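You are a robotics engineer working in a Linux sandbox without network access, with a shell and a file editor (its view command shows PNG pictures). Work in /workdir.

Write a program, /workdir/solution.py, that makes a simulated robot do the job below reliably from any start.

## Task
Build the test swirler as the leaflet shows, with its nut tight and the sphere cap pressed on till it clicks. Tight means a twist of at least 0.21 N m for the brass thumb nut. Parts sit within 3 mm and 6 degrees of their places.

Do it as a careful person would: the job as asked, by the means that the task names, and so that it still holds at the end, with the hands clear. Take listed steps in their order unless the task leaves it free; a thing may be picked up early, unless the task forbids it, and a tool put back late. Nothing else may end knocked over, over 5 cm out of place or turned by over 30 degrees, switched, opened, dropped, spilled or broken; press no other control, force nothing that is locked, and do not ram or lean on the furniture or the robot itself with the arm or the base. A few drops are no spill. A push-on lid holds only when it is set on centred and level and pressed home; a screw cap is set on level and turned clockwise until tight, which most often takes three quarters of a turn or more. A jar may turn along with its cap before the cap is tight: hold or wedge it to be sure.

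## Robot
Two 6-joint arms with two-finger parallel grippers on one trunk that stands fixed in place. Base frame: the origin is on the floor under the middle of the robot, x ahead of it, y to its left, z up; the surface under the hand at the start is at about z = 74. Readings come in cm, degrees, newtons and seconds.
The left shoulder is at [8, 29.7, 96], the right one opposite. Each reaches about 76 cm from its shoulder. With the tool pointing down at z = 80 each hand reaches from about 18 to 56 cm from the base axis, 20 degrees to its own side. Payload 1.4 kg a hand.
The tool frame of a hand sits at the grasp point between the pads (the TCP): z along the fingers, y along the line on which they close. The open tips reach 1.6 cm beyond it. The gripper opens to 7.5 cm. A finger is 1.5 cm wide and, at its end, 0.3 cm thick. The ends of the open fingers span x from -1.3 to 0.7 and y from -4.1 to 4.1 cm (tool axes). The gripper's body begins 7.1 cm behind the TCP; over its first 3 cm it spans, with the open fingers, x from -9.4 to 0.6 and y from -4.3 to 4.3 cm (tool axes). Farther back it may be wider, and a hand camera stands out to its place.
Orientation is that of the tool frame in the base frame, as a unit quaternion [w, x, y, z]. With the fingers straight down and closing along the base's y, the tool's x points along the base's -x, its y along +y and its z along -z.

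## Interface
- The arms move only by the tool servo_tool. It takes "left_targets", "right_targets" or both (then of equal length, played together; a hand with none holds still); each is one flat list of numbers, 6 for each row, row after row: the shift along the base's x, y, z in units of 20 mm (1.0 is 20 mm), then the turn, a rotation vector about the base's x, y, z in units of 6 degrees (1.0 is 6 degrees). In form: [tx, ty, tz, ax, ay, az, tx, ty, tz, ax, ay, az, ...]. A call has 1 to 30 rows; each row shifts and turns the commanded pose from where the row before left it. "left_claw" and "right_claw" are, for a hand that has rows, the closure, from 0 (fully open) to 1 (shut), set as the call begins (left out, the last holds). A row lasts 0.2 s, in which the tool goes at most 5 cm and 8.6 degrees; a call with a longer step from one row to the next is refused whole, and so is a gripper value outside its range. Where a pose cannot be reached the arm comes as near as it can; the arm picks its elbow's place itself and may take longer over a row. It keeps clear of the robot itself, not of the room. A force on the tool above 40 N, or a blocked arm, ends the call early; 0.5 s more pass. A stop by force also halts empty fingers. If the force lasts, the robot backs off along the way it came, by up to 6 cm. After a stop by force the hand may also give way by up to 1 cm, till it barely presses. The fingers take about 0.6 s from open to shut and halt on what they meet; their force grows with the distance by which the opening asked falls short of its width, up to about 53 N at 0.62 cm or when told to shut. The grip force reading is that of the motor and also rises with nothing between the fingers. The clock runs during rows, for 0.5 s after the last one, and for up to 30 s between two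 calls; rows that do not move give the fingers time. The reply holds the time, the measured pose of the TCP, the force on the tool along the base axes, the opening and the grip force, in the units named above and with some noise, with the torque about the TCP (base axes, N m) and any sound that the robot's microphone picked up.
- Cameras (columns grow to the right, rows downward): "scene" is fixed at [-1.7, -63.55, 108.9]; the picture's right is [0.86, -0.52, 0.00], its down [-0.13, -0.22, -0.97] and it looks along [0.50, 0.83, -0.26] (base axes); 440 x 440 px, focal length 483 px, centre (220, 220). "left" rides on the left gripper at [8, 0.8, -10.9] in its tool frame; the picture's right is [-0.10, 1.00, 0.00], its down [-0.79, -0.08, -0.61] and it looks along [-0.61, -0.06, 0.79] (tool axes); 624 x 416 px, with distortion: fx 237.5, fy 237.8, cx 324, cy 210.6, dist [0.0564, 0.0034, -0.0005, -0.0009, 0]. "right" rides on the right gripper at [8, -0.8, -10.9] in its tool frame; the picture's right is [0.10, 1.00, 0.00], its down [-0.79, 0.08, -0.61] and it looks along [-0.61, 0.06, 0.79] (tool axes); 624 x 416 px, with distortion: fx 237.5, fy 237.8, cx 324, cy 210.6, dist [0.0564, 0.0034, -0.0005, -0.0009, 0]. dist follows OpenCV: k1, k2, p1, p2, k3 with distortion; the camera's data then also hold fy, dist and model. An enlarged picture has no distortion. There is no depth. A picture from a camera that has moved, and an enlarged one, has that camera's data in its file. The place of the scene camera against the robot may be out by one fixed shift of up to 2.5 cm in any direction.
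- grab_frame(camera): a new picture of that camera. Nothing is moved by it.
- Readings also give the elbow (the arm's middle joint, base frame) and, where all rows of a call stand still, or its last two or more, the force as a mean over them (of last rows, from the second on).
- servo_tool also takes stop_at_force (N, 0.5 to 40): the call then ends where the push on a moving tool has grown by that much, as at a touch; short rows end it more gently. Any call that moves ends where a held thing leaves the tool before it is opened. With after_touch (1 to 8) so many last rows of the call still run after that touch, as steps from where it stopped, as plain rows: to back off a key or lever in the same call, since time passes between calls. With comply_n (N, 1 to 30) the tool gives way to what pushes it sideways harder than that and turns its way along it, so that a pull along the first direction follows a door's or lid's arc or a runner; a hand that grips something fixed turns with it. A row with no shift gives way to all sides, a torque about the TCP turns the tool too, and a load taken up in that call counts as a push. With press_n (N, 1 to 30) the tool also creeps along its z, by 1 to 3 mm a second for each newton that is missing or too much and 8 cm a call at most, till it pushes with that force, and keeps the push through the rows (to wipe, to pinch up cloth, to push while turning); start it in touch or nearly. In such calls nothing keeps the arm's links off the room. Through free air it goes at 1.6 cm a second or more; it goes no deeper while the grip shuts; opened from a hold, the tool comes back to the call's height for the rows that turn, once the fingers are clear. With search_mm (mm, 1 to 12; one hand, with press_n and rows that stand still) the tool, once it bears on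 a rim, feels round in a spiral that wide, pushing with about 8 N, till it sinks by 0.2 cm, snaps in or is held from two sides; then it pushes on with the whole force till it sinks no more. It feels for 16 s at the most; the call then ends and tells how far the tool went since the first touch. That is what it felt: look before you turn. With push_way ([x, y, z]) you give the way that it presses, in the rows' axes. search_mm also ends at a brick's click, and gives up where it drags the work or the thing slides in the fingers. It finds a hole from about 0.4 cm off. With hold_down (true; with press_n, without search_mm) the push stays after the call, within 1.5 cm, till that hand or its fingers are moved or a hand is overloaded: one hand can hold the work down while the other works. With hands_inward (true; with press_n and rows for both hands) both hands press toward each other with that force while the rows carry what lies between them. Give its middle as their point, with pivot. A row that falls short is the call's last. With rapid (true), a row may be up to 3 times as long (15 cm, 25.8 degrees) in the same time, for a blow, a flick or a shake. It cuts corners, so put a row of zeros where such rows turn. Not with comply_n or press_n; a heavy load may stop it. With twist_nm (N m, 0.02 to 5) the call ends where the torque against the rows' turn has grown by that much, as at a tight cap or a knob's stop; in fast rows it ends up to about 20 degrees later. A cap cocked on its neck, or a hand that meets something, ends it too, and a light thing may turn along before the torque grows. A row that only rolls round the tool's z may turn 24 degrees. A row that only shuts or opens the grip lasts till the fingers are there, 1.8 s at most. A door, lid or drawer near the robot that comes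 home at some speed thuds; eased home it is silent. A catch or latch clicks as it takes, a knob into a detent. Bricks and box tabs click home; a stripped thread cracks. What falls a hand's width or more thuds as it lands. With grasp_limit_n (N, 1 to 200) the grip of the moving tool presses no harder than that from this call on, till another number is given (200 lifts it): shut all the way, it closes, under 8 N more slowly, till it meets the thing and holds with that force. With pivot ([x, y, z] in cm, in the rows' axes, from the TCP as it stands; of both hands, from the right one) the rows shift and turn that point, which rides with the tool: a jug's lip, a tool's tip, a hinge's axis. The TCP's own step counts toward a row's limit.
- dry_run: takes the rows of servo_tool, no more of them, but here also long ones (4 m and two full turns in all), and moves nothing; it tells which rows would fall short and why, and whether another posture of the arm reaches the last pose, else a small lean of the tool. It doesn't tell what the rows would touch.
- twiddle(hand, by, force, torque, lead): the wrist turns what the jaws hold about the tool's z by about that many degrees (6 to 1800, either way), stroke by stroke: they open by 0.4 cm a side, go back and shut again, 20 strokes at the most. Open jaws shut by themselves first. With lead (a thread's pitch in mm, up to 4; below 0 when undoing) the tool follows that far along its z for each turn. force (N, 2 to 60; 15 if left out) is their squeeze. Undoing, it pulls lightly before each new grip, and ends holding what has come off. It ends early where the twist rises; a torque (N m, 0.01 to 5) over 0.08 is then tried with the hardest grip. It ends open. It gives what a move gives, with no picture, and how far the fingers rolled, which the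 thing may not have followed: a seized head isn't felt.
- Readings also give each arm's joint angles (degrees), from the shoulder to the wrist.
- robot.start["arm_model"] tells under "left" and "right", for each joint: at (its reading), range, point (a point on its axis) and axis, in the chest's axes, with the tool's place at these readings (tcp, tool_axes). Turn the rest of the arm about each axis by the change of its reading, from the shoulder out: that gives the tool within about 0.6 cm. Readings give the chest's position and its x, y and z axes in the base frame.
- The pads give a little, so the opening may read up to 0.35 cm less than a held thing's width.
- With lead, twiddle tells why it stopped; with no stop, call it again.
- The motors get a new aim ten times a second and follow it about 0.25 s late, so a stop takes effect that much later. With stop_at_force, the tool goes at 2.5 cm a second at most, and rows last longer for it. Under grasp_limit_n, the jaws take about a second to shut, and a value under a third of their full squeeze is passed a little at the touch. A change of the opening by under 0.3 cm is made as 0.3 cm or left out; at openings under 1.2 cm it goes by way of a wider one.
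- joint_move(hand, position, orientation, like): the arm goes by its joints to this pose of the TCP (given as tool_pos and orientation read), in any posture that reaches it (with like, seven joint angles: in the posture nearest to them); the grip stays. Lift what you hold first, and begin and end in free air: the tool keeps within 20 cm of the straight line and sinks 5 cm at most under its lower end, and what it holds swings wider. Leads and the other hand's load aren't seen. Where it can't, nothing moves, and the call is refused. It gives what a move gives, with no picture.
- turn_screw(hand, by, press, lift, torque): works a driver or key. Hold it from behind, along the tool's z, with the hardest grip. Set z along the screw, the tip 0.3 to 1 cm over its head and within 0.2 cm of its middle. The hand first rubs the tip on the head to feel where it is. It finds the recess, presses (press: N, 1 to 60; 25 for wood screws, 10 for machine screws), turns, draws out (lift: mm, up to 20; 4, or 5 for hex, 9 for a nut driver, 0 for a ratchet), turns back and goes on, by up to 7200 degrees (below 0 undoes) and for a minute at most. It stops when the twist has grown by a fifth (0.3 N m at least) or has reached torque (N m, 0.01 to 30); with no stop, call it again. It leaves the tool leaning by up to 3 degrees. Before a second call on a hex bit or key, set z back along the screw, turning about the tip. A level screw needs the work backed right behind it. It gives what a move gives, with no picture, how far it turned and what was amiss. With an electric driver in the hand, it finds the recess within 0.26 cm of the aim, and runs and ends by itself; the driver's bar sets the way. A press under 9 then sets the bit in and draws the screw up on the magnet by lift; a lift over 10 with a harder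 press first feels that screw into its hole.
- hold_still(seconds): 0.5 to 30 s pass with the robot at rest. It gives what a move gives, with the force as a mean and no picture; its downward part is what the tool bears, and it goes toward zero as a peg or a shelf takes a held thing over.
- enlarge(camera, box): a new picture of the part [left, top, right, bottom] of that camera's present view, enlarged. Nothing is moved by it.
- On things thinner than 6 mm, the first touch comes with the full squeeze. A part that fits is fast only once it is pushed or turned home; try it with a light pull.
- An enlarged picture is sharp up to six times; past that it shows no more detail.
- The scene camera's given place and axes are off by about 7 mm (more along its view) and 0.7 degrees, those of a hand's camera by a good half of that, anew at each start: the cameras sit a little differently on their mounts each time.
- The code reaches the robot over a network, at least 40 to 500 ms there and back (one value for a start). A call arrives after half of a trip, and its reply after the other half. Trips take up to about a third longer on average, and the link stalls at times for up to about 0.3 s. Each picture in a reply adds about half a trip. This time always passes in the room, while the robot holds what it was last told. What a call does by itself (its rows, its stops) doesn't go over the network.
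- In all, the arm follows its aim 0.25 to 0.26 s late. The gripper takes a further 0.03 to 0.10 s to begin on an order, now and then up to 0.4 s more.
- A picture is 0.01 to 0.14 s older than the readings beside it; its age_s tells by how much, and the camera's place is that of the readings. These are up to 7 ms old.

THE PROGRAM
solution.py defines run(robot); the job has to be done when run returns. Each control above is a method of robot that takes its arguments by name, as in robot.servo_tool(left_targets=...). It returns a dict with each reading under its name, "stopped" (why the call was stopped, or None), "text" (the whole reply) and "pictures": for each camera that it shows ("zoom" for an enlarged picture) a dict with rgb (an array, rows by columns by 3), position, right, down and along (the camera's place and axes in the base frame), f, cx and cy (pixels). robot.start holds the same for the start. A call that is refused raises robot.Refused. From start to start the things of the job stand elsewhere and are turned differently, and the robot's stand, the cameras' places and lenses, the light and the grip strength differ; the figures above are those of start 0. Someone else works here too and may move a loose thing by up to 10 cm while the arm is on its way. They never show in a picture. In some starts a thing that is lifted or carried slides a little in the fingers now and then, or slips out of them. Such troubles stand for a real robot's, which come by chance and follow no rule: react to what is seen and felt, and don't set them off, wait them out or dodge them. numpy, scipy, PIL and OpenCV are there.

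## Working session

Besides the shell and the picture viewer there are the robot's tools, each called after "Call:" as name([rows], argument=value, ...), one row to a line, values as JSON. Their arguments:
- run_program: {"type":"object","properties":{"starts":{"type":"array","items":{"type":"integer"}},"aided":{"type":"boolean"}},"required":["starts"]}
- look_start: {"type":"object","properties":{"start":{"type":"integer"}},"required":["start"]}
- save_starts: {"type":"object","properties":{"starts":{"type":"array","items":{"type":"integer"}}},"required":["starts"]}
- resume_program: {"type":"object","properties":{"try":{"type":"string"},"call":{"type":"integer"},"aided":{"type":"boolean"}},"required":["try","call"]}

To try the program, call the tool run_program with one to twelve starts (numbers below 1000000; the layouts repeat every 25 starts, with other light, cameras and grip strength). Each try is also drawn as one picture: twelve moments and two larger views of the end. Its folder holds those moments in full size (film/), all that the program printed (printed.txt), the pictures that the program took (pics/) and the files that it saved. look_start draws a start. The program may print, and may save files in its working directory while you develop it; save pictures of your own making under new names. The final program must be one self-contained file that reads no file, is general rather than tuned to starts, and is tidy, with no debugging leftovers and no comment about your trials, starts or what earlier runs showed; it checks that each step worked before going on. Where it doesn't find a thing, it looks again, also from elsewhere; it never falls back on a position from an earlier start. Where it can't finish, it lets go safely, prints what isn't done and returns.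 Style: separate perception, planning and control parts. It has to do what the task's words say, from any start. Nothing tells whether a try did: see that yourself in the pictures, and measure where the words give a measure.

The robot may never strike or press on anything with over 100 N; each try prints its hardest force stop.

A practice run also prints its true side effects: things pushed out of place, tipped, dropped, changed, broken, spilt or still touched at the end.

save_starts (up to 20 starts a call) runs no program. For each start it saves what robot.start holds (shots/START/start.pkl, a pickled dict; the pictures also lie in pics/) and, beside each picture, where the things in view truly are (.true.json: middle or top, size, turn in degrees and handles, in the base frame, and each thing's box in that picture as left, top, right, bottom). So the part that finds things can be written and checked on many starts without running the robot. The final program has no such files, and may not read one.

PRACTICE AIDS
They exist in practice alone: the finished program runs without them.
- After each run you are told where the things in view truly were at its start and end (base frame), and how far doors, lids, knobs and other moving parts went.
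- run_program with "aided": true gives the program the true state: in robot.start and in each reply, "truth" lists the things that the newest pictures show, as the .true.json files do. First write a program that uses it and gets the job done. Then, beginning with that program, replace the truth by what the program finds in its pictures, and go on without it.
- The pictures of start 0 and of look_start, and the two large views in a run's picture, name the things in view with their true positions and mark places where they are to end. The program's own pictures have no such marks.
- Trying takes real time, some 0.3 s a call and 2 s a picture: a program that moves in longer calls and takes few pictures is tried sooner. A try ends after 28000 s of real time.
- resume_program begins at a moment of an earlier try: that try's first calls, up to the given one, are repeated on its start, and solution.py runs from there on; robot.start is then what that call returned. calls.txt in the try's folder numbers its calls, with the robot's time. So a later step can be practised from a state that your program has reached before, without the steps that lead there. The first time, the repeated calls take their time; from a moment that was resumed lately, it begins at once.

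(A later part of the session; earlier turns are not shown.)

```bash
cd /workdir; cat src/a_geom.py src/b_kin.py src/c_shapes.py src/d_hand.py
```

```text
"""Builds the test swirler with two arms and their hand cameras.

Lengths are in cm and angles in degrees. A pose is a 4 x 4 matrix; a step is a
6-vector, a shift followed by a rotation vector.

Parts of this file: geometry, the robot's build, the kit's shapes, perception,
planning, control, and the job itself.
"""
import itertools
from collections import Counter, namedtuple
from contextlib import contextmanager, suppress
from functools import cached_property, partial

import cv2
import numpy as np
from scipy.ndimage import (binary_opening, distance_transform_edt, gaussian_filter1d, label,
                           minimum_filter1d)
from scipy.spatial import ConvexHull, cKDTree
from scipy.spatial.transform import Rotation

# =============================================================================
# Geometry
# =============================================================================

inv = np.linalg.inv
norm = np.linalg.norm
UP = np.array([0.0, 0.0, 1.0])


def pose(rotation=None, place=(0, 0, 0)):
    T = np.eye(4)
    T[:3, 3] = place
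    if rotation is not None:
        T[:3, :3] = rotation
    return T


def shift(x=0.0, y=0.0, z=0.0):
    return pose(None, (x, y, z))


def turn(x=0.0, y=0.0, z=0.0):
    return pose(cv2.Rodrigues(np.radians([x, y, z], dtype=float))[0])


def from_step(step):
    return shift(*step[:3]) @ turn(*step[3:6])


def to_step(T):
    return np.r_[T[:3, 3], Rotation.from_matrix(T[:3, :3]).as_rotvec(degrees=True)]


def apply(T, points):
    return np.asarray(points, float) @ T[:3, :3].T + T[:3, 3]


def unit(v):
    return v / (norm(v, axis=-1, keepdims=True) + 1e-12)


def wrap(angle, period=360.0):
    return (angle + period / 2) % period - period / 2


def heading(v):
    return np.degrees(np.arctan2(v[1], v[0]))


def lean(T):
    """Angle between a pose's z axis and the vertical."""
    return np.degrees(np.arccos(np.clip(T[2, 2], -1, 1)))


def difference(A, B):
    """Shift and turn, in the base axes, that take pose A to pose B."""
    return np.r_[B[:3, 3] - A[:3, 3], to_step(B @ inv(A))[3:]]


def moved(T, step):
    """Pose T shifted and turned about its own origin, in the base axes."""
    return pose(turn(*step[3:6])[:3, :3] @ T[:3, :3], T[:3, 3] + step[:3])


def between(A, B, share):
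    return moved(A, difference(A, B) * share)


def raised(T, height):
    return shift(z=height) @ T


# =============================================================================
# The robot's build
# =============================================================================

HANDS = ('left', 'right')
POINTING_DOWN = pose(np.diag([-1.0, 1.0, -1.0]))


def other_hand(hand):
    return HANDS[1 - HANDS.index(hand)]


class Chain:
    """Forward and inverse kinematics of one arm, from the model that the robot gives."""

    WEIGHTS = (0, 14, 10, 4.5, 4, 7)  # N, of each link
    STIFFNESS = np.array([82, 82, 82, 40, 12, 12])  # N m per radian, of each joint
    STAND = (15.6, 42, 85)  # the x of its front, the y of its sides and the z of its top
    BALLS = ((0.2, 10.1, 8.4), (3, 15.8, 6.2), (12.7, 4.2, 3.5))  # round the hand: x and z from the wrist, radius

    def __init__(self, model, chest):
        real = [i for i, axis in enumerate(model['axis']) if norm(axis) > 0.5]
        self.at = np.array(model['at'])[real]
        self.limits = np.array(model['range'])[real]
        self.points = np.array(model['point'])[real] + chest
        self.axes = unit(np.array(model['axis'])[real])
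        u, _, v = np.linalg.svd(np.array(model['tool_axes']).T)
        self.tool = pose(u @ v, np.array(model['tcp']) + chest)
        base, shoulder, elbow, bend, side, roll = self.points
        wrist = roll + self.axes[5] * np.dot(side - roll, self.axes[5])
        self.base = base[:2]
        self.wrist = apply(inv(self.tool), wrist)
        self.shoulder = np.array([norm((shoulder - base)[:2]), shoulder[2]])
        self.links = norm(elbow - shoulder), norm(bend - elbow), norm(wrist - bend)
        across = np.cross(UP, unit((wrist - base) * [1, 1, 0]))
        natural = [UP, across, across, across,
                   np.cross(unit(wrist - bend), across), self.tool[:3, 2]]
        self.signs = np.sign([np.dot(a, b) for a, b in zip(self.axes, natural)])
        self.zero = self.at - self.signs * self._angles(self.tool[None])[0]

    def _angles(self, tools):
        """Joint angles in a plain geometric convention; NaN beyond reach."""
        x, z = tools[:, :3, 0], tools[:, :3, 2]
        wrist = tools[:, :3, :3] @ self.wrist + tools[:, :3, 3]
        flat = wrist[:, :2] - self.base
        swing = np.arctan2(flat[:, 1], flat[:, 0])
        out = np.stack([np.cos(swing), np.sin(swing), 0 * swing], 1)
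        across = np.cross(UP, out)
        sideways = np.arcsin(np.clip((z * across).sum(1), -1, 1))
        pitch = np.arctan2((z * out).sum(1), z[:, 2]) % (2 * np.pi)
        upper, fore, last = self.links
        r = norm(flat, axis=1) - self.shoulder[0] - last * np.sin(pitch)
        h = wrist[:, 2] - self.shoulder[1] - last * np.cos(pitch)
        cosine = (r * r + h * h - upper ** 2 - fore ** 2) / (2 * upper * fore)
        elbow = np.arccos(np.where(abs(cosine) <= 1, cosine, np.nan))
        shoulder = np.arctan2(r, h) - np.arctan2(fore * np.sin(elbow), upper + fore * np.cos(elbow))
        rest = out * np.cos(pitch)[:, None] - UP * np.sin(pitch)[:, None]
        roll = np.arctan2((np.cross(rest, x) * z).sum(1), (rest * x).sum(1))
        return np.degrees(np.stack(
            [swing, shoulder, elbow, pitch - shoulder - elbow, sideways, roll], 1))

    def joints(self, tools):
        """Joint readings for one tool pose or a stack of them."""
        tools = np.asarray(tools)
        q = self.zero + self.signs * self._angles(tools.reshape(-1, 4, 4))
        return q.reshape(tools.shape[:-2] + (6,))

    def margin(self, q):
        """Degrees left to the nearest joint stop, to a stretched elbow, or to the robot's own body."""
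        angles = (q - self.zero) * self.signs
        room = np.minimum(q - self.limits[:, 0], self.limits[:, 1] - q).min(-1)
        return np.nan_to_num(np.min([room, angles[..., 2] - 20, 5 * self._body_room(angles)], 0), nan=-90.0)

    def _body_room(self, angles):
        """The room to the stand and to the upper arm, beyond what the robot keeps by itself."""
        swing, shoulder, elbow, wrist, sideways, roll = np.moveaxis(np.radians(angles)[..., None], -2, 0)
        out = np.concatenate([np.cos(swing), np.sin(swing), 0 * swing], -1)
        across = np.cross(UP, out)
        upper, fore, last = (out * np.sin(a) + UP * np.cos(a) for a in np.cumsum([shoulder, elbow, wrist], 0))
        z = last * np.cos(sideways) + across * np.sin(sideways)
        x = np.cross(across, last) * np.cos(roll) + np.cross(z, np.cross(across, last)) * np.sin(roll)
        root = np.r_[self.base, self.shoulder[1]]
        bend = root + out * self.shoulder[0] + self.links[0] * upper + self.links[1] * fore

        def to_stand(p):
            return norm(np.maximum(np.where([0, 1, 0], abs(p), p) - self.STAND, 0), axis=-1)

        def to_link(p, direction, length):
            along = ((p - root) * direction).sum(-1, keepdims=True).clip(0, length)
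            return norm(p - root - along * direction, axis=-1)

        rooms = [to_stand(bend) - 6]
        for ahead, along, radius in self.BALLS:
            p = bend + self.links[2] * last + ahead * x + along * z
            rooms += [to_stand(p) - radius, to_link(p, upper, self.links[0]) - radius - 3.3,
                      to_link(p, -UP, 20) - radius - 5.4]
        return np.min(rooms, 0)

    def frames(self, q):
        """How each link has moved from the model's posture."""
        T, frames = np.eye(4), []
        for point, axis, angle in zip(self.points, self.axes, q - self.at):
            R = turn(*(axis * angle))[:3, :3]
            T = T @ pose(R, point - R @ point)
            frames.append(T)
        return frames

    def forward(self, q):
        return self.frames(q)[-1] @ self.tool

    def straining(self, tool, force):
        """The pose to command so that the soft arm stays at the given one and exerts a force."""
        if not np.any(force):
            return tool
        q = self.joints(tool)
        torques = [np.cross(tool[:3, 3] - apply(T, point), force) @ T[:3, :3] @ axis / 100
                   for T, point, axis in zip(self.frames(q), self.points, self.axes)]
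        return self.forward(q + np.degrees(torques / self.STIFFNESS))

    def loads(self, q):
        """The arm's own weight as a torque (N m) about each joint."""
        frames = self.frames(q)
        points = [apply(T, p) for T, p in zip(frames, self.points)] + [apply(frames[5], self.tool[:3, 3])]
        moment, weight, torques = np.zeros(3), 0.0, np.zeros(6)
        for i in range(5, 0, -1):
            weight += self.WEIGHTS[i]
            moment += self.WEIGHTS[i] * (points[i] + points[i + 1]) / 2
            axis = frames[i][:3, :3] @ self.axes[i]
            torques[i] = np.cross(moment - weight * points[i], -UP) @ axis / 100
        return torques


# =============================================================================
# Shapes: each tells its visible edges, what it hides, and how far points are from it
# =============================================================================

def segment(a, b, spacing):
    """Sample points along a straight edge, each with its direction."""
    a, b = np.asarray(a, float), np.asarray(b, float)
    count = max(1, int(norm(b - a) / spacing))
    share = (np.arange(count)[:, None] + 0.5) / count
    return np.hstack([a + share * (b - a), np.tile(unit(b - a), (count, 1))])


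def ring(radius, height, spacing):
    a = np.linspace(0, 2 * np.pi, max(12, int(2 * np.pi * radius / spacing)), endpoint=False)
    c, s = np.cos(a), np.sin(a)
    return np.stack([radius * c, radius * s, height + 0 * a, -s, c, 0 * a], 1)


def placed(T, samples):
    return np.hstack([apply(T, samples[:, :3]), samples[:, 3:] @ T[:3, :3].T])


class Turned:
    """A solid of revolution about z; its outline (radius, height) runs anticlockwise."""

    CELL, BORDER = 0.02, 3.0

    def __init__(self, outline, unmarked=()):
        self.outline = np.array(outline, float)
        self.rims = [p for i, p in enumerate(self.outline) if p[0] > 0 and i not in unmarked]
        self.radius, self.height = self.outline.max(0)
        self.reach = np.hypot(self.radius, self.height / 2)
        self.along_ray = np.r_[np.geomspace(0.06, 1, 10), np.arange(1.25, 2 * self.reach, 0.25)]
        size = np.array([self.radius + self.BORDER, self.height + 2 * self.BORDER]) / self.CELL
        solid = np.zeros(size[::-1].astype(int), np.uint8)
        corners = (self.outline + [0, self.BORDER]) / self.CELL
        cv2.fillPoly(solid, [np.round(corners).astype(np.int32)], 1)
        self.field = self.CELL * (cv2.distanceTransform(1 - solid, cv2.DIST_L2, 5)
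                                  - cv2.distanceTransform(solid, cv2.DIST_L2, 5))

    def distance(self, points):
        rows, columns = self.field.shape
        r = np.hypot(points[..., 0], points[..., 1]) / self.CELL
        z = (points[..., 2] + self.BORDER) / self.CELL
        return self.field[np.clip(z + 0.5, 0, rows - 1).astype(int),
                          np.clip(r + 0.5, 0, columns - 1).astype(int)]

    def hides(self, eye, points):
        sights = unit(eye - points)
        entry = np.maximum(((UP * self.height / 2 - points) * sights).sum(1, keepdims=True) - self.reach, 0)
        along = np.minimum(entry + self.along_ray, norm(eye - points, axis=1, keepdims=True))
        rays = points[:, None] + along[..., None] * sights[:, None]
        return (self.distance(rays) < -1.5 * self.CELL).any(1)

    def edges(self, eye, spacing):
        found = [ring(r, z, spacing) for r, z in self.rims]
        away, towards = np.hypot(eye[0], eye[1]), np.arctan2(eye[1], eye[0])
        for (r0, z0), (r1, z1) in zip(self.outline, self.outline[1:]):
            if z1 - z0 < 0.25:
                continue
            cosine = (r0 + (r1 - r0) * (eye[2] - z0) / (z1 - z0)) / max(away, 1e-6)
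            if abs(cosine) < 1:
                for a in towards + np.arccos(cosine) * np.array([-1, 1]):
                    c, s = np.cos(a), np.sin(a)
                    found.append(segment([r0 * c, r0 * s, z0], [r1 * c, r1 * s, z1], spacing))
        found = np.vstack(found)
        return found[~self.hides(eye, found[:, :3])]

    def surface(self, spacing=1.0):
        """Points spread over the surface, for clearance checks."""
        return np.vstack([ring(r, z, spacing)[:, :3]
                          for a, b in zip(self.outline, self.outline[1:])
                          for r, z in np.linspace(a, b, 1 + int(norm(b - a) / spacing), False)])


class Ball:
    def __init__(self, radius):
        self.radius = radius

    def distance(self, points):
        return norm(points, axis=-1) - self.radius

    def hides(self, eye, points):
        rays = unit(eye - points)
        nearest = np.maximum(-(points * rays).sum(1), 0)[:, None] * rays + points
        return self.distance(nearest) < -0.02

    def edges(self, eye, spacing):
        sine = self.radius / norm(eye)
        facing = turn(z=heading(eye)) @ turn(y=np.degrees(np.arccos(unit(eye)[2])))
        return placed(facing, ring(self.radius * np.sqrt(1 - sine ** 2), self.radius * sine, spacing))

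    def surface(self, spacing=1.0):
        return np.vstack([ring(self.radius * np.cos(a), self.radius * np.sin(a), spacing)[:, :3]
                          for a in np.radians(np.arange(-90, 91, 30))])


class Hull:
    """The convex hull of some corners."""

    def __init__(self, corners):
        self.corners = np.array(corners, float)
        hull = ConvexHull(self.corners)
        self.planes, self.triangles = hull.equations, hull.simplices
        self.creases = [(sorted(set(hull.simplices[i]) & set(hull.simplices[j])), [i, j])
                        for i, others in enumerate(hull.neighbors) for j in others
                        if i < j and self.planes[i, :3] @ self.planes[j, :3] < 0.99]
        self.faces = np.unique(self.planes.round(5), axis=0)

    def distance(self, points):
        return (points @ self.faces[:, :3].T + self.faces[:, 3]).max(-1)

    def hides(self, eye, points):
        start = points @ self.faces[:, :3].T + self.faces[:, 3] + 0.02
        rate = (eye - points) @ self.faces[:, :3].T + 1e-9
        enter = np.where(rate < 0, -start / rate, 0).max(1)
        leave = np.where(rate > 0, -start / rate, 1).min(1)
        return np.maximum(enter, 0) < np.minimum(leave, 1)

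    def edges(self, eye, spacing):
        facing = self.planes[:, :3] @ eye + self.planes[:, 3] > 0
        return np.vstack([segment(*self.corners[ends], spacing) for ends, faces in self.creases
                          if facing[faces].any() and norm(np.subtract(*self.corners[ends])) > 0.15])

    def surface(self, spacing=1.0):
        points = []
        for a, b, c in self.corners[self.triangles]:
            n = int(np.ceil(max(norm(b - a), norm(c - a), norm(c - b)) / spacing))
            points += [a + (i * (b - a) + j * (c - a)) / n
                       for i in range(n + 1) for j in range(n + 1 - i)]
        points = np.vstack([self.corners, points])
        return points[np.unique(np.round(points / spacing), axis=0, return_index=True)[1]]


def box(xs, ys, zs):
    return Hull(list(itertools.product(xs, ys, zs)))


def blade(length, width, height, corner, bevel):
    """An upright slab with its four corners cut off and a bevel round its top and its foot."""
    plan = [(length / 2, width / 2 - corner), (length / 2 - corner, width / 2)]
    inset = [(x - bevel * a, y - bevel * b) for (x, y), (a, b) in zip(plan, ((1, 0.414), (0.414, 1)))]
    return Hull([(x * i, y * j, z) for i, j in itertools.product((-1, 1), repeat=2)
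                 for z, outline in ((0, inset), (bevel, plan), (height - bevel, plan), (height, inset))
                 for x, y in outline])


class Group:
    """Several shapes that keep their places against each other."""

    def __init__(self, members):
        self.members = [(shape, T, inv(T)) for shape, T in members]

    def distance(self, points):
        return np.min([s.distance(apply(back, points)) for s, _, back in self.members], 0)

    def hides(self, eye, points):
        hidden = np.zeros(len(points), bool)
        for shape, _, back in self.members:
            hidden |= shape.hides(apply(back, eye), apply(back, points))
        return hidden

    def edges(self, eye, spacing):
        found = np.vstack([placed(T, s.edges(apply(back, eye), spacing))
                           for s, T, back in self.members])
        return found[~self.hides(eye, found[:, :3])]

    def surface(self, spacing=1.0):
        return np.vstack([apply(T, s.surface(spacing)) for s, T, _ in self.members])


class Slots:
    """The mouths of chamfered slots, given by their poses in the face that holds them."""

    def __init__(self, poses, length, width, bevel):
        self.poses, self.half, self.bevel = poses, np.array([length, width]) / 2, bevel

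    def edges(self, eye, spacing):
        found = []
        for T in self.poses:
            seen_from = apply(inv(T), eye)
            for axis, sign in itertools.product((0, 1), (-1, 1)):
                out, along = np.eye(3)[axis] * sign, np.eye(3)[1 - axis] * self.half[1 - axis]
                lips = [out * (self.half[axis] + self.bevel)]
                if self.bevel and (seen_from - lips[0]) @ (UP - out) > 0:
                    lips.append(out * self.half[axis] - UP * self.bevel)
                found += [placed(T, segment(p - along, p + along, spacing)) for p in lips]
        return np.vstack(found)


class Drilled(Group):
    """A body with slots; the edges down in the slots lie inside the plain body."""

    def __init__(self, body, slots):
        super().__init__([(body, np.eye(4))])
        self.body, self.slots = body, slots

    def hides(self, eye, points):
        return self.body.hides(eye, points + unit(eye - points) * 0.3)

    def edges(self, eye, spacing):
        mouths = self.slots.edges(eye, spacing)
        return np.vstack([self.body.edges(eye, spacing), mouths[~self.hides(eye, mouths[:, :3])]])


class Lines:
    """Straight edges, given as pairs of ends, that are always in view."""

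    def __init__(self, lines):
        self.lines = lines

    def edges(self, eye, spacing):
        return np.vstack([segment(a, b, spacing) for a, b in self.lines])


# =============================================================================
# The hand's shape, in the tool frame
# =============================================================================

FULL_GAP = 7.5
FINGER_SECTIONS = (  # height z, back edge x, thickness at the front and at the back
    (1.62, -0.56, 0.25, 0.25), (-1.1, -2.8, 0.73, 0.5), (-2.8, -4.75, 1.40, 0.9),
    (-4.25, -6.6, 2.00, 1.6), (-5.05, -9.5, 2.40, 2.4), (-6.5, -9.5, 2.40, 2.4))
FINGER_FRONT = 0.7
FINGER = [Hull([corner for z, back, front_thickness, back_thickness in pair
                for corner in ((FINGER_FRONT, 0, z), (FINGER_FRONT, front_thickness, z),
                               (back, 0, z), (back, back_thickness, z))])
          for pair in zip(FINGER_SECTIONS, FINGER_SECTIONS[1:])]
PALM = box((-9.4, 0.6), (-4.4, 4.4), (-10.1, -6.4))
WRIST_AND_CAMERA = (box((-8.0, -0.8), (-3.6, 3.6), (-20.0, -10.1)),
                    box((-1.0, 7.6), (-1.5, 1.5), (-13.6, -11.8)),
                    box((7.6, 10.6), (-2.4, 2.4), (-13.6, -10.5)))
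FINGER_POINTS = np.vstack([FINGER[0].surface(0.5)] + [part.surface() for part in FINGER[1:]])
PALM_POINTS = np.vstack([part.surface(1.3) for part in (PALM, *WRIST_AND_CAMERA)])
HAND_MARGINS = np.r_[np.tile(np.interp(FINGER_POINTS[:, 2], (-4, 0), (0.4, 0)), 2),
                     np.full(len(PALM_POINTS), 0.7)]
FINGERTIP_POINTS = FINGER[0].surface(0.2)
MIRROR = np.diag([1.0, -1.0, 1.0, 1.0])


def hand_shape(gap):
    """The parts of the hand that stand in its own camera's view."""
    fingers = [(part, side @ shift(y=gap / 2)) for part in FINGER for side in (np.eye(4), MIRROR)]
    return Group(fingers + [(PALM, np.eye(4))])


def hand_points(gap):
    finger = FINGER_POINTS + [0, gap / 2, 0]
    return np.vstack([finger, apply(MIRROR, finger), PALM_POINTS])


def hull_of(points):
    return points[ConvexHull(points).vertices]


def lowest_point(tools, points):
    """For each tool pose, the height of the lowest of some points that go with it."""
    return (tools[..., 2, :3] @ points.T).min(-1) + tools[..., 2, 3]


def finger_edges(gap):
    """The edges of the fingers that stand out in their own hand's camera."""
    lines = np.array([[(0.714, 0.26, 1.44), (0.70, 0.727, -1.16)],
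                      [(0.70, 0.727, -1.16), (0.68, 2.32, -4.96)],
                      [(0.615, 0.10, 1.64), (0.615, 0.24, 1.64)],
                      [(-2.673, 0.07, -0.944), (-4.70, 0.264, -2.73)]]) + [0, gap / 2, 0]
    return Lines(np.vstack([lines, apply(MIRROR, lines)]))
```

```bash
cd /workdir; cat src/e_kit.py src/f_fit.py src/g_calib.py
```

```text
# =============================================================================
# The kit: each part's shape, how it can be held, and where it belongs on the plate
# =============================================================================

TABLE = 74.0
AIRSPACE = (63, 39, 88)  # short of this x and y and above this z, the arms move freely
PAD = 1.0  # a part is held this far beyond the TCP, near the fingertips
TILTS = (0, 15, -15, 25, -25, 35, -35, 42, 48, 55)
SPINS = [turn(z=a) for a in range(0, 360, 15)]

Hold = namedtuple('Hold', 'width height cost across', defaults=[0, (0, 1, 0)])  # a place for the pads
Grip = namedtuple('Grip', 'pose width cost')  # pose: the tool's, in the part's frame


class Kind:
    """What all parts of one sort share. A part's frame lies in the middle of its foot."""

    TINTS = {'dark': ['grey'], 'black': ['grey'], 'light': ['grey'], 'shiny': ['grey', 'table', 'other']}

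    def __init__(self, name, colour, shape, holds=(), seats=(), travel=0.0, spins=SPINS,
                 reversible=False, weight=0.3, lies=(0,), steady=1):
        """travel: the guided way into the seat.

        lies: the turns, about y or about x and y, with which it can lie on a level top;
        the first few of them are steady enough to be set down in.
        """
        self.name, self.colour, self.tints = name, colour, self.TINTS.get(colour, [colour])
        self.shape, self.points, self.weight = shape, shape.surface(), weight
        self.seats, self.travel, self.turned = seats, travel, spins is SPINS
        self.height = self.points[:, 2].max()
        self.radius = norm(self.points[:, :2], axis=1).max()
        self.middle = UP * self.height / 2
        self.reach = norm(self.points - self.middle, axis=1).max()
        flip = shift(z=self.height) @ turn(y=180)
        self.symmetries = np.array(spins + [S @ flip for S in spins if reversible])
        self.lies = [self.laid(turn(*np.r_[0, angles][-2:])) for angles in lies]
        self.rests = self.lies[:steady]
        self.guises = [(i, S @ turn(z=a)) for i, lie in enumerate(self.lies) for S in self.symmetries
                       for a in (range(0, 15, 3) if self.turned and not self.round(lie) else [0])]
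        self.ups = np.array([(self.lies[i] @ S)[2, :3] for i, S in self.guises])
        self.grips = [list(self._grips(lie, holds)) for lie in self.lies]

    def _grips(self, lie, holds):
        """The grips from above on a part that lies so, with the hand just clear of the table."""
        for hold, side, tilt in itertools.product(holds, (0, 180)[:1 + (lean(lie) % 180 > 1)], TILTS):
            across = lie[:3, :3] @ hold.across
            tool = (shift(*apply(lie, UP * hold.height)) @ turn(z=heading(across) - 90 + side)
                    @ turn(y=-tilt) @ POINTING_DOWN @ shift(z=-PAD))
            hand = hand_points(hold.width + 0.4)
            lift = max(0.12 - (apply(tool, hand)[:, 2] - HAND_MARGINS).min(), 0)
            held = inv(lie) @ raised(tool, lift)
            clear = self.shape.distance(apply(held, hand)) - HAND_MARGINS
            pads = self.shape.distance(apply(held @ shift(y=hold.width / 2), FINGERTIP_POINTS))
            if abs(across[2]) < 0.1 and clear.min() > 0.08 and -0.05 < pads.min() < 0.1:
                yield Grip(held, hold.width, hold.cost + lift)

    def round(self, lie):
        """Whether it looks the same from all sides as it lies so."""
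        return self.turned and abs(lie[2, 2]) > 0.999

    def laid(self, T):
        """The pose turned like T with the part's middle over the origin and its lowest point at that height."""
        return shift(*-apply(T, self.middle)[:2], -lowest_point(T, self.shape.surface(0.3))) @ T

    def off_balance(self, poses):
        """Degrees from each pose to the nearest one in which the part can lie."""
        return np.degrees(np.arccos((poses[..., 2, :3] @ self.ups.T).max(-1).clip(-1, 1)))

    def nearest_lie(self, T):
        """The number of the lie that a pose is nearest to, and the like pose that is turned as that lie is."""
        i, S = self.guises[np.argmax(self.ups @ T[2, :3])]
        return i, T @ inv(S)

    def grips_at(self, T):
        return self.grips[self.nearest_lie(T)[0]] if self.off_balance(T) < 12 else sum(self.grips, [])

    def settled(self, T):
        """A measured pose, made exact if the part lies on the table or on the plate or the rack."""
        i, T = self.nearest_lie(T)
        if self.off_balance(T) > 5:
            return T
        x, y, z = apply(T, self.middle) - apply(self.lies[i], self.middle)
        z = min((TABLE, TABLE + PLATE_TOP, z), key=lambda level: 0.6 if level == z else abs(level - z))
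        return shift(x, y, z) @ turn(z=heading((T @ inv(self.lies[i]))[:3, 0])) @ self.lies[i]

    def apart(self, A, B):
        """How far the part's surface in one pose is at the most from that in another."""
        return abs(self.shape.distance(apply(inv(A) @ B, self.points))).max()


def bored(outside, bore, recess=(), bevel=0.085):
    """A turned part with a chamfered hole right through it, and maybe a recess underneath."""
    foot, top = (recess[-1][1] if recess else 0), outside[-1][1]
    return Turned([*outside, (bore + bevel, top), (bore, top - bevel),
                   (bore, foot + bevel), (bore + bevel, foot), *recess[::-1], outside[0]])


def shoulder(radius, height, bevel=0.06):
    return (radius, height - bevel), (radius - bevel, height)


PLATE_TOP, ROD_TOP, SLOT_DEPTH, SKIRT = 1.4, 13.56, 1.0, 0.6
THREAD_TOP, NUT_HOME, PITCH = 11.25, 10.45, 0.125  # the nut slides down to THREAD_TOP
SLOTS = [turn(z=40 * k) @ shift(4.705, 0, PLATE_TOP) @ turn(z=30) for k in range(9)]
RACK_SLOTS = [shift(x, 3.8 * k, PLATE_TOP) for x in (-3.4, 3.4) for k in range(-2, 3)][:9]
SUNK = shift(z=-SLOT_DEPTH)

PLATE = Kind(
    'back plate', 'dark',
    Drilled(Turned([(0, 0), (7, 0), *shoulder(7, PLATE_TOP, 0.05), (0.4, PLATE_TOP),
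                    *shoulder(0.4, ROD_TOP, 0.1), (0, ROD_TOP)], unmarked=(4,)),
            Slots(SLOTS, 3.655, 0.55, 0.1)),
    holds=[Hold(0.8, 8.8), Hold(0.8, 10.5, 0.3), Hold(0.8, 11.6, 0.6), Hold(0.8, 12.9, 0.9)], weight=13.3)
RACK = Kind(
    'rack', 'blue',
    Drilled(box((-6.73, 6.73), (-9.43, 9.43), (0, PLATE_TOP)), Slots(RACK_SLOTS, 3.72, 0.6, 0.1)),
    spins=[turn()])
HUB = Kind(
    'hub', 'red',
    bored([(2.2, 0), *shoulder(2.2, 0.4), (1.5, 0.4), *shoulder(1.5, 1), (1, 1), *shoulder(1, 5.4)], 0.435),
    holds=[Hold(2.0, 4.7), Hold(2.0, 5.2, 0.5), Hold(2.0, 4.0), Hold(4.4, 0.2, 2)],
    seats=[shift(z=PLATE_TOP)], travel=ROD_TOP - PLATE_TOP, lies=(0, 103.6, 180))
VANE = Kind(
    'vane', 'shiny', blade(3.58, 0.5, 4.17, 0.135, 0.09),
    holds=[Hold(0.5, 2.8), Hold(0.5, 3.5, 0.4), Hold(3.6, 2.8, 0, (1, 0, 0)), Hold(3.6, 3.5, 0.4, (1, 0, 0)),
           Hold(4.2, 2.1, 0.3, (0, 0, 1))],
    seats=[slot @ SUNK for slot in SLOTS], travel=SLOT_DEPTH,
    spins=[turn(), turn(z=180)], reversible=True, lies=((90, 0), 0, 90))
SHROUD = Kind(
    'shroud', 'light',
    bored([(6.85, 0), (6.85, 0.64), *shoulder(6.85, 0.98), (2.6, 0.98), *shoulder(2.6, 4)], 2.085,
          recess=[(6.5, 0), (6.5, SKIRT)]),
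    holds=[Hold(5.2, 2.4), Hold(5.2, 3.2, 0.3)],
    seats=[shift(z=4.0)], travel=ROD_TOP - 4.0, weight=2.4, lies=(0, 180))
PLUG = Kind(
    'neck plug', 'blue',
    bored([(2, 0), (2, 0.65), (2.6, 0.65), *shoulder(2.6, 1.09), (1.1, 1.09), *shoulder(1.1, 2.3)], 0.45),
    holds=[Hold(2.2, 1.9), Hold(2.2, 2.15, 0.3), Hold(5.2, 0.87, 1.5)],
    seats=[shift(z=7.35)], travel=ROD_TOP - 7.35, lies=(0, 141, 180))
COLLAR = Kind(
    'collar', 'black', bored([(1.04, 0), (1.1, 0.06), *shoulder(1.1, 0.8)], 0.435),
    holds=[Hold(2.2, 0.77), Hold(2.2, 1.0, 0.3)],
    seats=[shift(z=9.65)], travel=ROD_TOP - 9.65, reversible=True, lies=(0, 90))
NUT = Kind(
    'nut', 'brass', bored([(0.8, 0), (0.8, 0.39), (1.43, 0.39), (1.43, 1.5)], 0.425),
    holds=[Hold(2.95, 0.95), Hold(2.95, 1.2, 0.3)],
    seats=[shift(z=THREAD_TOP)], travel=ROD_TOP - THREAD_TOP, lies=(0, 90, 180))
CAP = Kind(
    'sphere cap', 'light',
    Group([(Turned([(0.505, 0), (0.84, 0), (0.9, 0.06), (0.9, 0.9), *shoulder(0.9, 1.18), (0, 1.18),
                    (0, 0.9), (0.42, 0.9), (0.42, 0.085)]), np.eye(4)), (Ball(1.0), shift(z=2.2))]),
    holds=[Hold(1.8, 0.65), Hold(2.0, 2.2, 0.4)],
    seats=[shift(z=ROD_TOP - 0.9)], travel=0.9, lies=(87.4, 0), steady=2)

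ORDER = (HUB, VANE, SHROUD, PLUG, COLLAR, NUT, CAP)  # as on the leaflet


class Thing:
    """One part, and where it is believed to be: lying loose, or in a host that carries it."""

    NOWHERE = shift(x=-1e3)

    def __init__(self, kind):
        self.kind, self.host, self.local = kind, None, self.NOWHERE
        self.last_host = None
        self.trail = []  # the poses from which it has gone missing since it was last taken; the latest first
        self.aim_off = np.zeros(3)  # makes up for where it has missed its seat

    def lose(self):
        """Takes it out of the world, and remembers where it was last."""
        if not self.missing:
            self.last_host = self.host
            self.trail.insert(0, self.pose)
        self.put(self.NOWHERE)

    def unseat(self, place, seat):
        """Lets it count as loose at a place beside the middle of its seat, and has it aimed better next time."""
        self.put(place)
        self.aim_off = 0.4 * (self.aim_off + (seat - self.middle) * [1, 1, 0])

    @property
    def missing(self):
        return self.local is self.NOWHERE

    def put(self, place, host=None):
        self.host, self.local = host, place if host is None else inv(host.pose) @ place

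    @property
    def pose(self):
        return self.local if self.host is None else self.host.pose @ self.local

    @property
    def middle(self):
        return apply(self.pose, self.kind.middle)


# =============================================================================
# Perception: pictures, and fitting a known shape to their edges
# =============================================================================

class Picture:
    """One picture with its lens and the pose that its camera is believed to have."""

    def __init__(self, data, camera):
        self.rgb, self.camera = data['rgb'], camera
        self.size = np.array(self.rgb.shape[1::-1])
        self.focal = np.array([data['f'], data.get('fy', data['f'])])
        self.centre = np.array([data['cx'], data['cy']]) - 0.5
        self.dist = np.array(data.get('dist', np.zeros(5)), float)

    @cached_property
    def slopes(self):
        tone = cv2.GaussianBlur(np.log(self.rgb.astype(np.float32) + 20), (0, 0), 0.7)
        return [cv2.Sobel(tone, cv2.CV_32F, *d, scale=1 / 8) for d in ((1, 0), (0, 1))]

    @cached_property
    def noise(self):
        return max(float(np.median(np.sqrt((self.slopes[0] ** 2).mean(2)))), 1e-3)

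    def pixels(self, points):
        """Where points of the base frame show."""
        p = apply(inv(self.camera), points)
        depth = np.maximum(p[..., 2], 0.1)
        x, y = p[..., 0] / depth, p[..., 1] / depth
        k1, k2, p1, p2, k3 = self.dist
        r2 = x * x + y * y
        grow = 1 + r2 * (k1 + r2 * (k2 + r2 * k3))
        return self.centre + self.focal * np.stack(
            [x * grow + 2 * p1 * x * y + p2 * (r2 + 2 * x * x),
             y * grow + p1 * (r2 + 2 * y * y) + 2 * p2 * x * y], -1)

    def shows(self, pixels, border=4):
        return ((pixels > border) & (pixels < self.size - 1 - border)).all(-1)

    def frame_round(self, points):
        """A box of the picture's proportions that holds the points."""
        pixels = np.clip(self.pixels(points), 0, self.size)
        low, high = pixels.min(0), pixels.max(0)
        size = self.size * np.clip(((high - low) / self.size).max(), 1 / 5, 0.7)
        corner = np.clip((low + high - size) / 2, 0, self.size - size)
        return [int(v) for v in (*corner, *(corner + size))]

    def scale(self, point):
        """Pixels per cm at a point."""
        return self.focal[0] / max(apply(inv(self.camera), point)[2], 3.0)

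    def edges_across(self, pixels, normals, offsets):
        """Strength (0 to 1) and exact offset of the edges met along each normal."""
        along = normals[:, ::-1] * [1, -1]
        slope = 0
        for side in (-3, -1.5, 0, 1.5, 3):
            spots = pixels[:, None] + side * along[:, None] + offsets[:, None] * normals[:, None]
            for k in (0, 1):
                taken = cv2.remap(self.slopes[k], spots.astype(np.float32), None, cv2.INTER_CUBIC)
                slope = slope + taken * normals[:, k, None, None] / 5
        slope = np.sqrt((slope ** 2).mean(2))
        before, after = np.roll(slope, 1, 1), np.roll(slope, -1, 1)
        peak = (slope > before) & (slope >= after) & (slope > 1.5 * self.noise)
        peak[:, [0, -1]] = False
        bend = np.where(peak, before - 2 * slope + after, -1)
        exact = offsets + (offsets[1] - offsets[0]) * (before - after) / (2 * bend)
        return peak * slope ** 2 / (slope ** 2 + (3.5 * self.noise) ** 2), exact

    @cached_property
    def grain(self):
        """At each pixel, how clearly an edge runs there and which way, as a vector of twice its angle."""
        gx, gy = self.slopes
        xx, xy, yy = (gx * gx).mean(2), (gx * gy).mean(2), (gy * gy).mean(2)
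        return cv2.GaussianBlur(np.dstack([xx - yy, 2 * xy]) / (xx + yy + (5 * self.noise) ** 2)[..., None],
                                (0, 0), 2.0)

    def agreement(self, pixels, normals):
        """For each set of edge samples: how well they lie on like-running edges."""
        nx, ny = normals.T
        pixels = np.array_split(pixels.astype(np.float32), 1 + len(pixels) // 30000)
        found = np.vstack([cv2.remap(self.grain, some, None, cv2.INTER_NEAREST) for some in pixels])
        return found.reshape(len(found), -1) @ np.stack([nx * nx - ny * ny, 2 * nx * ny], 1).ravel() / len(nx)

    def best_shift(self, pixels, normals, reach):
        """The shift in the picture, up to reach, that lays most samples on like-running edges."""
        few = slice(None, None, 1 + len(pixels) // 400)
        steps = np.arange(-reach, reach + 1, 2.0 + reach // 60)
        shifts = np.array(list(itertools.product(steps, steps)))
        score = self.agreement(shifts[:, None] + pixels[few], normals[few])
        return shifts[np.argmax(score * (1 - 0.15 * (shifts ** 2).sum(1) / reach ** 2))]


class Fit:
    """A shape's pose as fitted to pictures, and the share of its edges that were found."""

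    GRID = 0.25
    STAGES = ((4, 1), (2.5, 12), (1.3, 40), (0.8, 60), (0.7, 1))  # width in pixels, tries
    SHARPNESS = 1  # a higher one gives faint edges less weight

    def __init__(self, picture, shape, guess, doubt, covers=None):
        """doubt: how far off the guess may be along and about its own axes (one sigma)."""
        self.picture, self.shape, self.guess, self.covers = picture, shape, guess, covers
        self.doubt = np.maximum(np.array(doubt, float), 1e-3)
        self.step, self.support, self.count = np.zeros(6), 0.0, 0
        self.information = np.zeros((6, 6))
        self.random = np.random.default_rng(0)
        loose = picture.scale(guess[:3, 3]) * self.doubt[:3].max()
        if loose > 3 and self.STAGES is Fit.STAGES:
            self._jump(min(2.5 * loose, 90))
        for width, tries in self.STAGES:
            if width <= max(2.5, loose):
                self._settle(width, tries)

    @property
    def pose(self):
        return self.guess @ from_step(self.step)

    def _samples(self):
        """Visible edge samples: their points, pixels, normals, and pixel motion per unit of step."""
        picture, T = self.picture, self.pose
        eye = picture.camera[:3, 3]
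        local = self.shape.edges(apply(inv(T), eye), 5 / picture.scale(T[:3, 3]))
        samples = placed(T, local)
        pixels = picture.pixels(samples[:, :3])
        keep = picture.shows(pixels)
        if self.covers is not None and keep.any():
            keep[keep] = ~self.covers.hides(eye, samples[keep, :3])
        local, samples, pixels = local[keep], samples[keep], pixels[keep]
        along = unit(picture.pixels(samples[:, :3] + 0.01 * samples[:, 3:]) - pixels)
        motion = [picture.pixels(apply(self.guess @ from_step(self.step + d), local[:, :3])) - pixels
                  for d in 1e-3 * np.eye(6)]
        return local[:, :3], pixels, along[:, ::-1] * [1, -1], np.stack(motion, -1) / 1e-3

    def _jump(self, reach):
        _, pixels, normals, motion = self._samples()
        if len(pixels) >= 10:
            wanted = np.tile(self.picture.best_shift(pixels, normals, reach), len(pixels))
            J = motion.reshape(-1, 6)
            noise = len(pixels) * 1.0
            self.step += np.linalg.solve(J.T @ J / noise + np.diag(self.doubt ** -2),
                                         J.T @ wanted / noise)

    def _survey(self, width, reach):
        """Along each sample's normal: how much edge lies within about width pixels, and where."""
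        _, pixels, normals, motion = self._samples()
        if len(pixels) < 8:
            return None
        offsets = np.arange(-reach, reach + 0.01, self.GRID)
        strength, exact = self.picture.edges_across(pixels, normals, offsets)
        strength, sigma = strength ** self.SHARPNESS, width / self.GRID
        near, pull = (gaussian_filter1d(a, sigma, axis=1, mode='constant') * sigma * 2.507
                      for a in (strength, strength * exact))
        J = np.einsum('nk,nkj->nj', normals, motion)

        def lookup(table, steps):
            columns = np.clip(np.round((steps @ J.T + reach) / self.GRID), 0, len(offsets) - 1)
            return table[np.arange(len(J)), columns.astype(int)]

        return J, partial(lookup, near), partial(lookup, pull / (near + 1e-9))

    def _settle(self, width, tries):
        """Pulls the samples to the edges within about width pixels, from several beginnings."""
        survey = self._survey(width, np.ceil(3 * width + (6 if tries > 1 else 1)))
        if survey is None:
            self.support, self.count = 0.0, 0
            return
        J, near, pull = survey
        variance, prior = 6 * width ** 2, np.diag(self.doubt ** -2)
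        scatter = np.linalg.cholesky(inv(6 * J.T @ J / len(J) / 2.5 ** 2 + prior))
        steps = self.random.normal(size=(tries, 6)) @ scatter.T
        steps[0] = 0
        for _ in range(10):
            weight = (1 - 0.25 / (near(steps) + 0.25)) / variance
            stiffness = (weight[:, None] * J.T) @ J
            push = (weight * pull(steps)) @ J - prior @ self.step
            steps = np.linalg.solve(stiffness + prior, push[..., None])[..., 0]
        hits = np.minimum(near(steps), 1)
        best = np.argmax(hits.sum(1) - 3 * (((self.step + steps) / self.doubt) ** 2).sum(1))
        self.step = self.step + steps[best]
        self.information, self.support, self.count = stiffness[best], hits[best].mean(), len(J)


def fused(fits, doubt, unmodelled):
    """The step that suits fits to several pictures, all from one guess; each picture may be off by unmodelled."""
    weights = [inv(inv(fit.information + 1e-4 * np.eye(6)) + np.diag(np.square(unmodelled))) for fit in fits]
    return np.linalg.solve(np.diag(np.power(doubt, -2.0)) + sum(weights),
                           sum(weight @ fit.step for weight, fit in zip(weights, fits)))


class GripFit(Fit):
    """A fit of a part between the pads; the frame's z runs along the line of sight, where little can be told."""

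    STAGES = ((2.5, 1), (1.3, 20), (0.8, 20), (0.7, 1))
    DOUBT, GOOD = (0.12, 0.04, 0.02, 0.4, 1.5, 0.4), 0.42
    SLIDES, TIPS = np.arange(0.2, 2.2, 0.04), range(-12, 13, 2)

    def __init__(self, picture, shape, guess, covers):
        super().__init__(picture, shape, guess, self.DOUBT, covers)

    def slid_guesses(self, down, count=3):
        """The poses, well apart, to which the part has most likely slid; down is in the frame's axes."""
        points, _, normals, _ = self._samples()
        if len(points) < 8:
            return []
        few = slice(None, None, 1 + len(points) // 120)
        shifts = np.array([slide * down + [aside, 0, 0] for slide in self.SLIDES for aside in (-0.05, 0, 0.05)])
        steps = np.array([(*shift, 0, tip, 0) for tip in self.TIPS for shift in shifts])
        pixels = np.vstack([self.picture.pixels(apply(self.guess, apply(turn(y=tip), points[few]) + shifts[:, None]))
                            for tip in self.TIPS])
        score, guesses = self.picture.agreement(pixels, normals[few]) * np.exp(-(steps[:, 4] / 25) ** 2), []
        for _ in range(count):
            best = np.argmax(score)
            guesses.append(self.guess @ from_step(steps[best]))
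            score[abs(pixels[:, ::4] - pixels[best, ::4]).max((1, 2)) < 7] = -1
        return guesses


class EdgeOnFit(GripFit):
    """For a flat part seen edge on, only its few short cross edges tell how it has slid."""

    DOUBT, GOOD = (0.08, 0, 0.02, 0, 1.0, 0), 0.35
    SHARPNESS = 3

    def _samples(self):
        points, pixels, normals, motion = super()._samples()
        across = abs((normals * unit(motion[..., 0])).sum(1)) > 0.3
        return points[across], pixels[across], normals[across], motion[across]


# =============================================================================
# Perception: where the hands and their cameras truly are
# =============================================================================

def carried_over(T):
    """Turns a small step in the frame of pose T into the same step in T's parent frame."""
    R = T[:3, :3]
    lever = np.cross(np.eye(3), T[:3, 3]) * np.pi / 180
    return np.block([[R, lever @ R], [np.zeros((3, 3)), R]])


class Calibration:
    """A Kalman filter for the arms' joint offsets and sag and the cameras' mounts.

    It learns from pictures of the fingers and of the back plate, whose place it also tracks.
    """

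    ARM_DOUBT = [2.0] * 6 + [0, 0.05, 0.1, 0.15, 0.25, 0] + [0.5] * 3 + [0.7] * 3
    PLATE = slice(36, 39)
    UNMODELLED = np.diag(np.repeat([0.06, 0.12], 3) ** 2)

    def __init__(self, chains, mounts):
        self.chains, self.mounts = chains, mounts
        self.state = np.zeros(39)
        self.spread = np.diag(np.square(self.ARM_DOUBT * 2 + [0] * 3))

    def _terms(self, hand, state):
        state = self.state if state is None else state
        return state[:36].reshape(2, 3, 6)[HANDS.index(hand)]

    def mount(self, hand, state=None):
        return self.mounts[hand] @ from_step(self._terms(hand, state)[2])

    def tool(self, hand, read, state=None):
        """The true pose of a tool that is read at the given pose."""
        chain, (offsets, sag, _) = self.chains[hand], self._terms(hand, state)
        q = chain.joints(read)
        return chain.forward(q + offsets + sag * chain.loads(q))

    def reading(self, hand, tool):
        """The pose that is read when the tool truly has the given one."""
        chain, (offsets, sag, _) = self.chains[hand], self._terms(hand, None)
        q = chain.joints(tool) - offsets
        return chain.forward(q - sag * chain.loads(q))

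    def joints(self, hand, tools):
        """The joint readings, sag aside, for a stack of true poses."""
        return self.chains[hand].joints(tools) - self._terms(hand, None)[0]

    def camera(self, hand, read, state=None):
        return self.tool(hand, read, state) @ self.mount(hand, state)

    def plate(self, state=None):
        x, y, yaw = (self.state if state is None else state)[self.PLATE]
        return shift(x, y, TABLE) @ turn(z=yaw)

    def put_plate(self, T):
        """Forgets where the plate was; it is now near the given pose."""
        self.state[self.PLATE] = T[0, 3], T[1, 3], heading(T[:3, 0])
        self.spread[self.PLATE, :] = self.spread[:, self.PLATE] = 0
        self.spread[self.PLATE, self.PLATE] = np.diag(np.square([5.0, 5.0, 20.0]))

    def learn_fingers(self, hand, seen, information):
        """seen: the tool's pose in the camera's frame."""
        return self._update(lambda state: inv(self.mount(hand, state)), seen, information)

    def learn_plate(self, hand, read, seen, information):
        """seen: the plate's pose in the camera's frame, with any of its slots as the first."""
        off = heading((inv(self.plate()) @ self.camera(hand, read) @ seen)[:3, 0])
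        spin = turn(z=wrap(off, 40) - off)
        seen, information = seen @ spin, carried_over(spin).T @ information @ carried_over(spin)
        return self._update(lambda state: inv(self.camera(hand, read, state)) @ self.plate(state),
                            seen, information)

    def _update(self, expected, seen, information):
        """Takes the sighting in, unless it is too far from what was expected."""
        from_camera = carried_over(inv(seen))
        noise = inv(information + 1e-4 * np.eye(6)) + from_camera @ self.UNMODELLED @ from_camera.T
        state = self.state
        for _ in range(2):
            miss = [to_step(inv(expected(state + d)) @ seen)
                    for d in np.vstack([np.zeros(39), 1e-3 * np.eye(39)])]
            H = (miss[0] - np.array(miss[1:])).T / 1e-3
            innovation = miss[0] + H @ (state - self.state)
            weight = inv(H @ self.spread @ H.T + noise)
            gain = self.spread @ H.T @ weight
            state = self.state + gain @ innovation
        note('  surprise', innovation @ weight @ innovation)
        if innovation @ weight @ innovation > 50:
            return False
        self.state, self.spread = state, self.spread - gain @ H @ self.spread
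        return True
```

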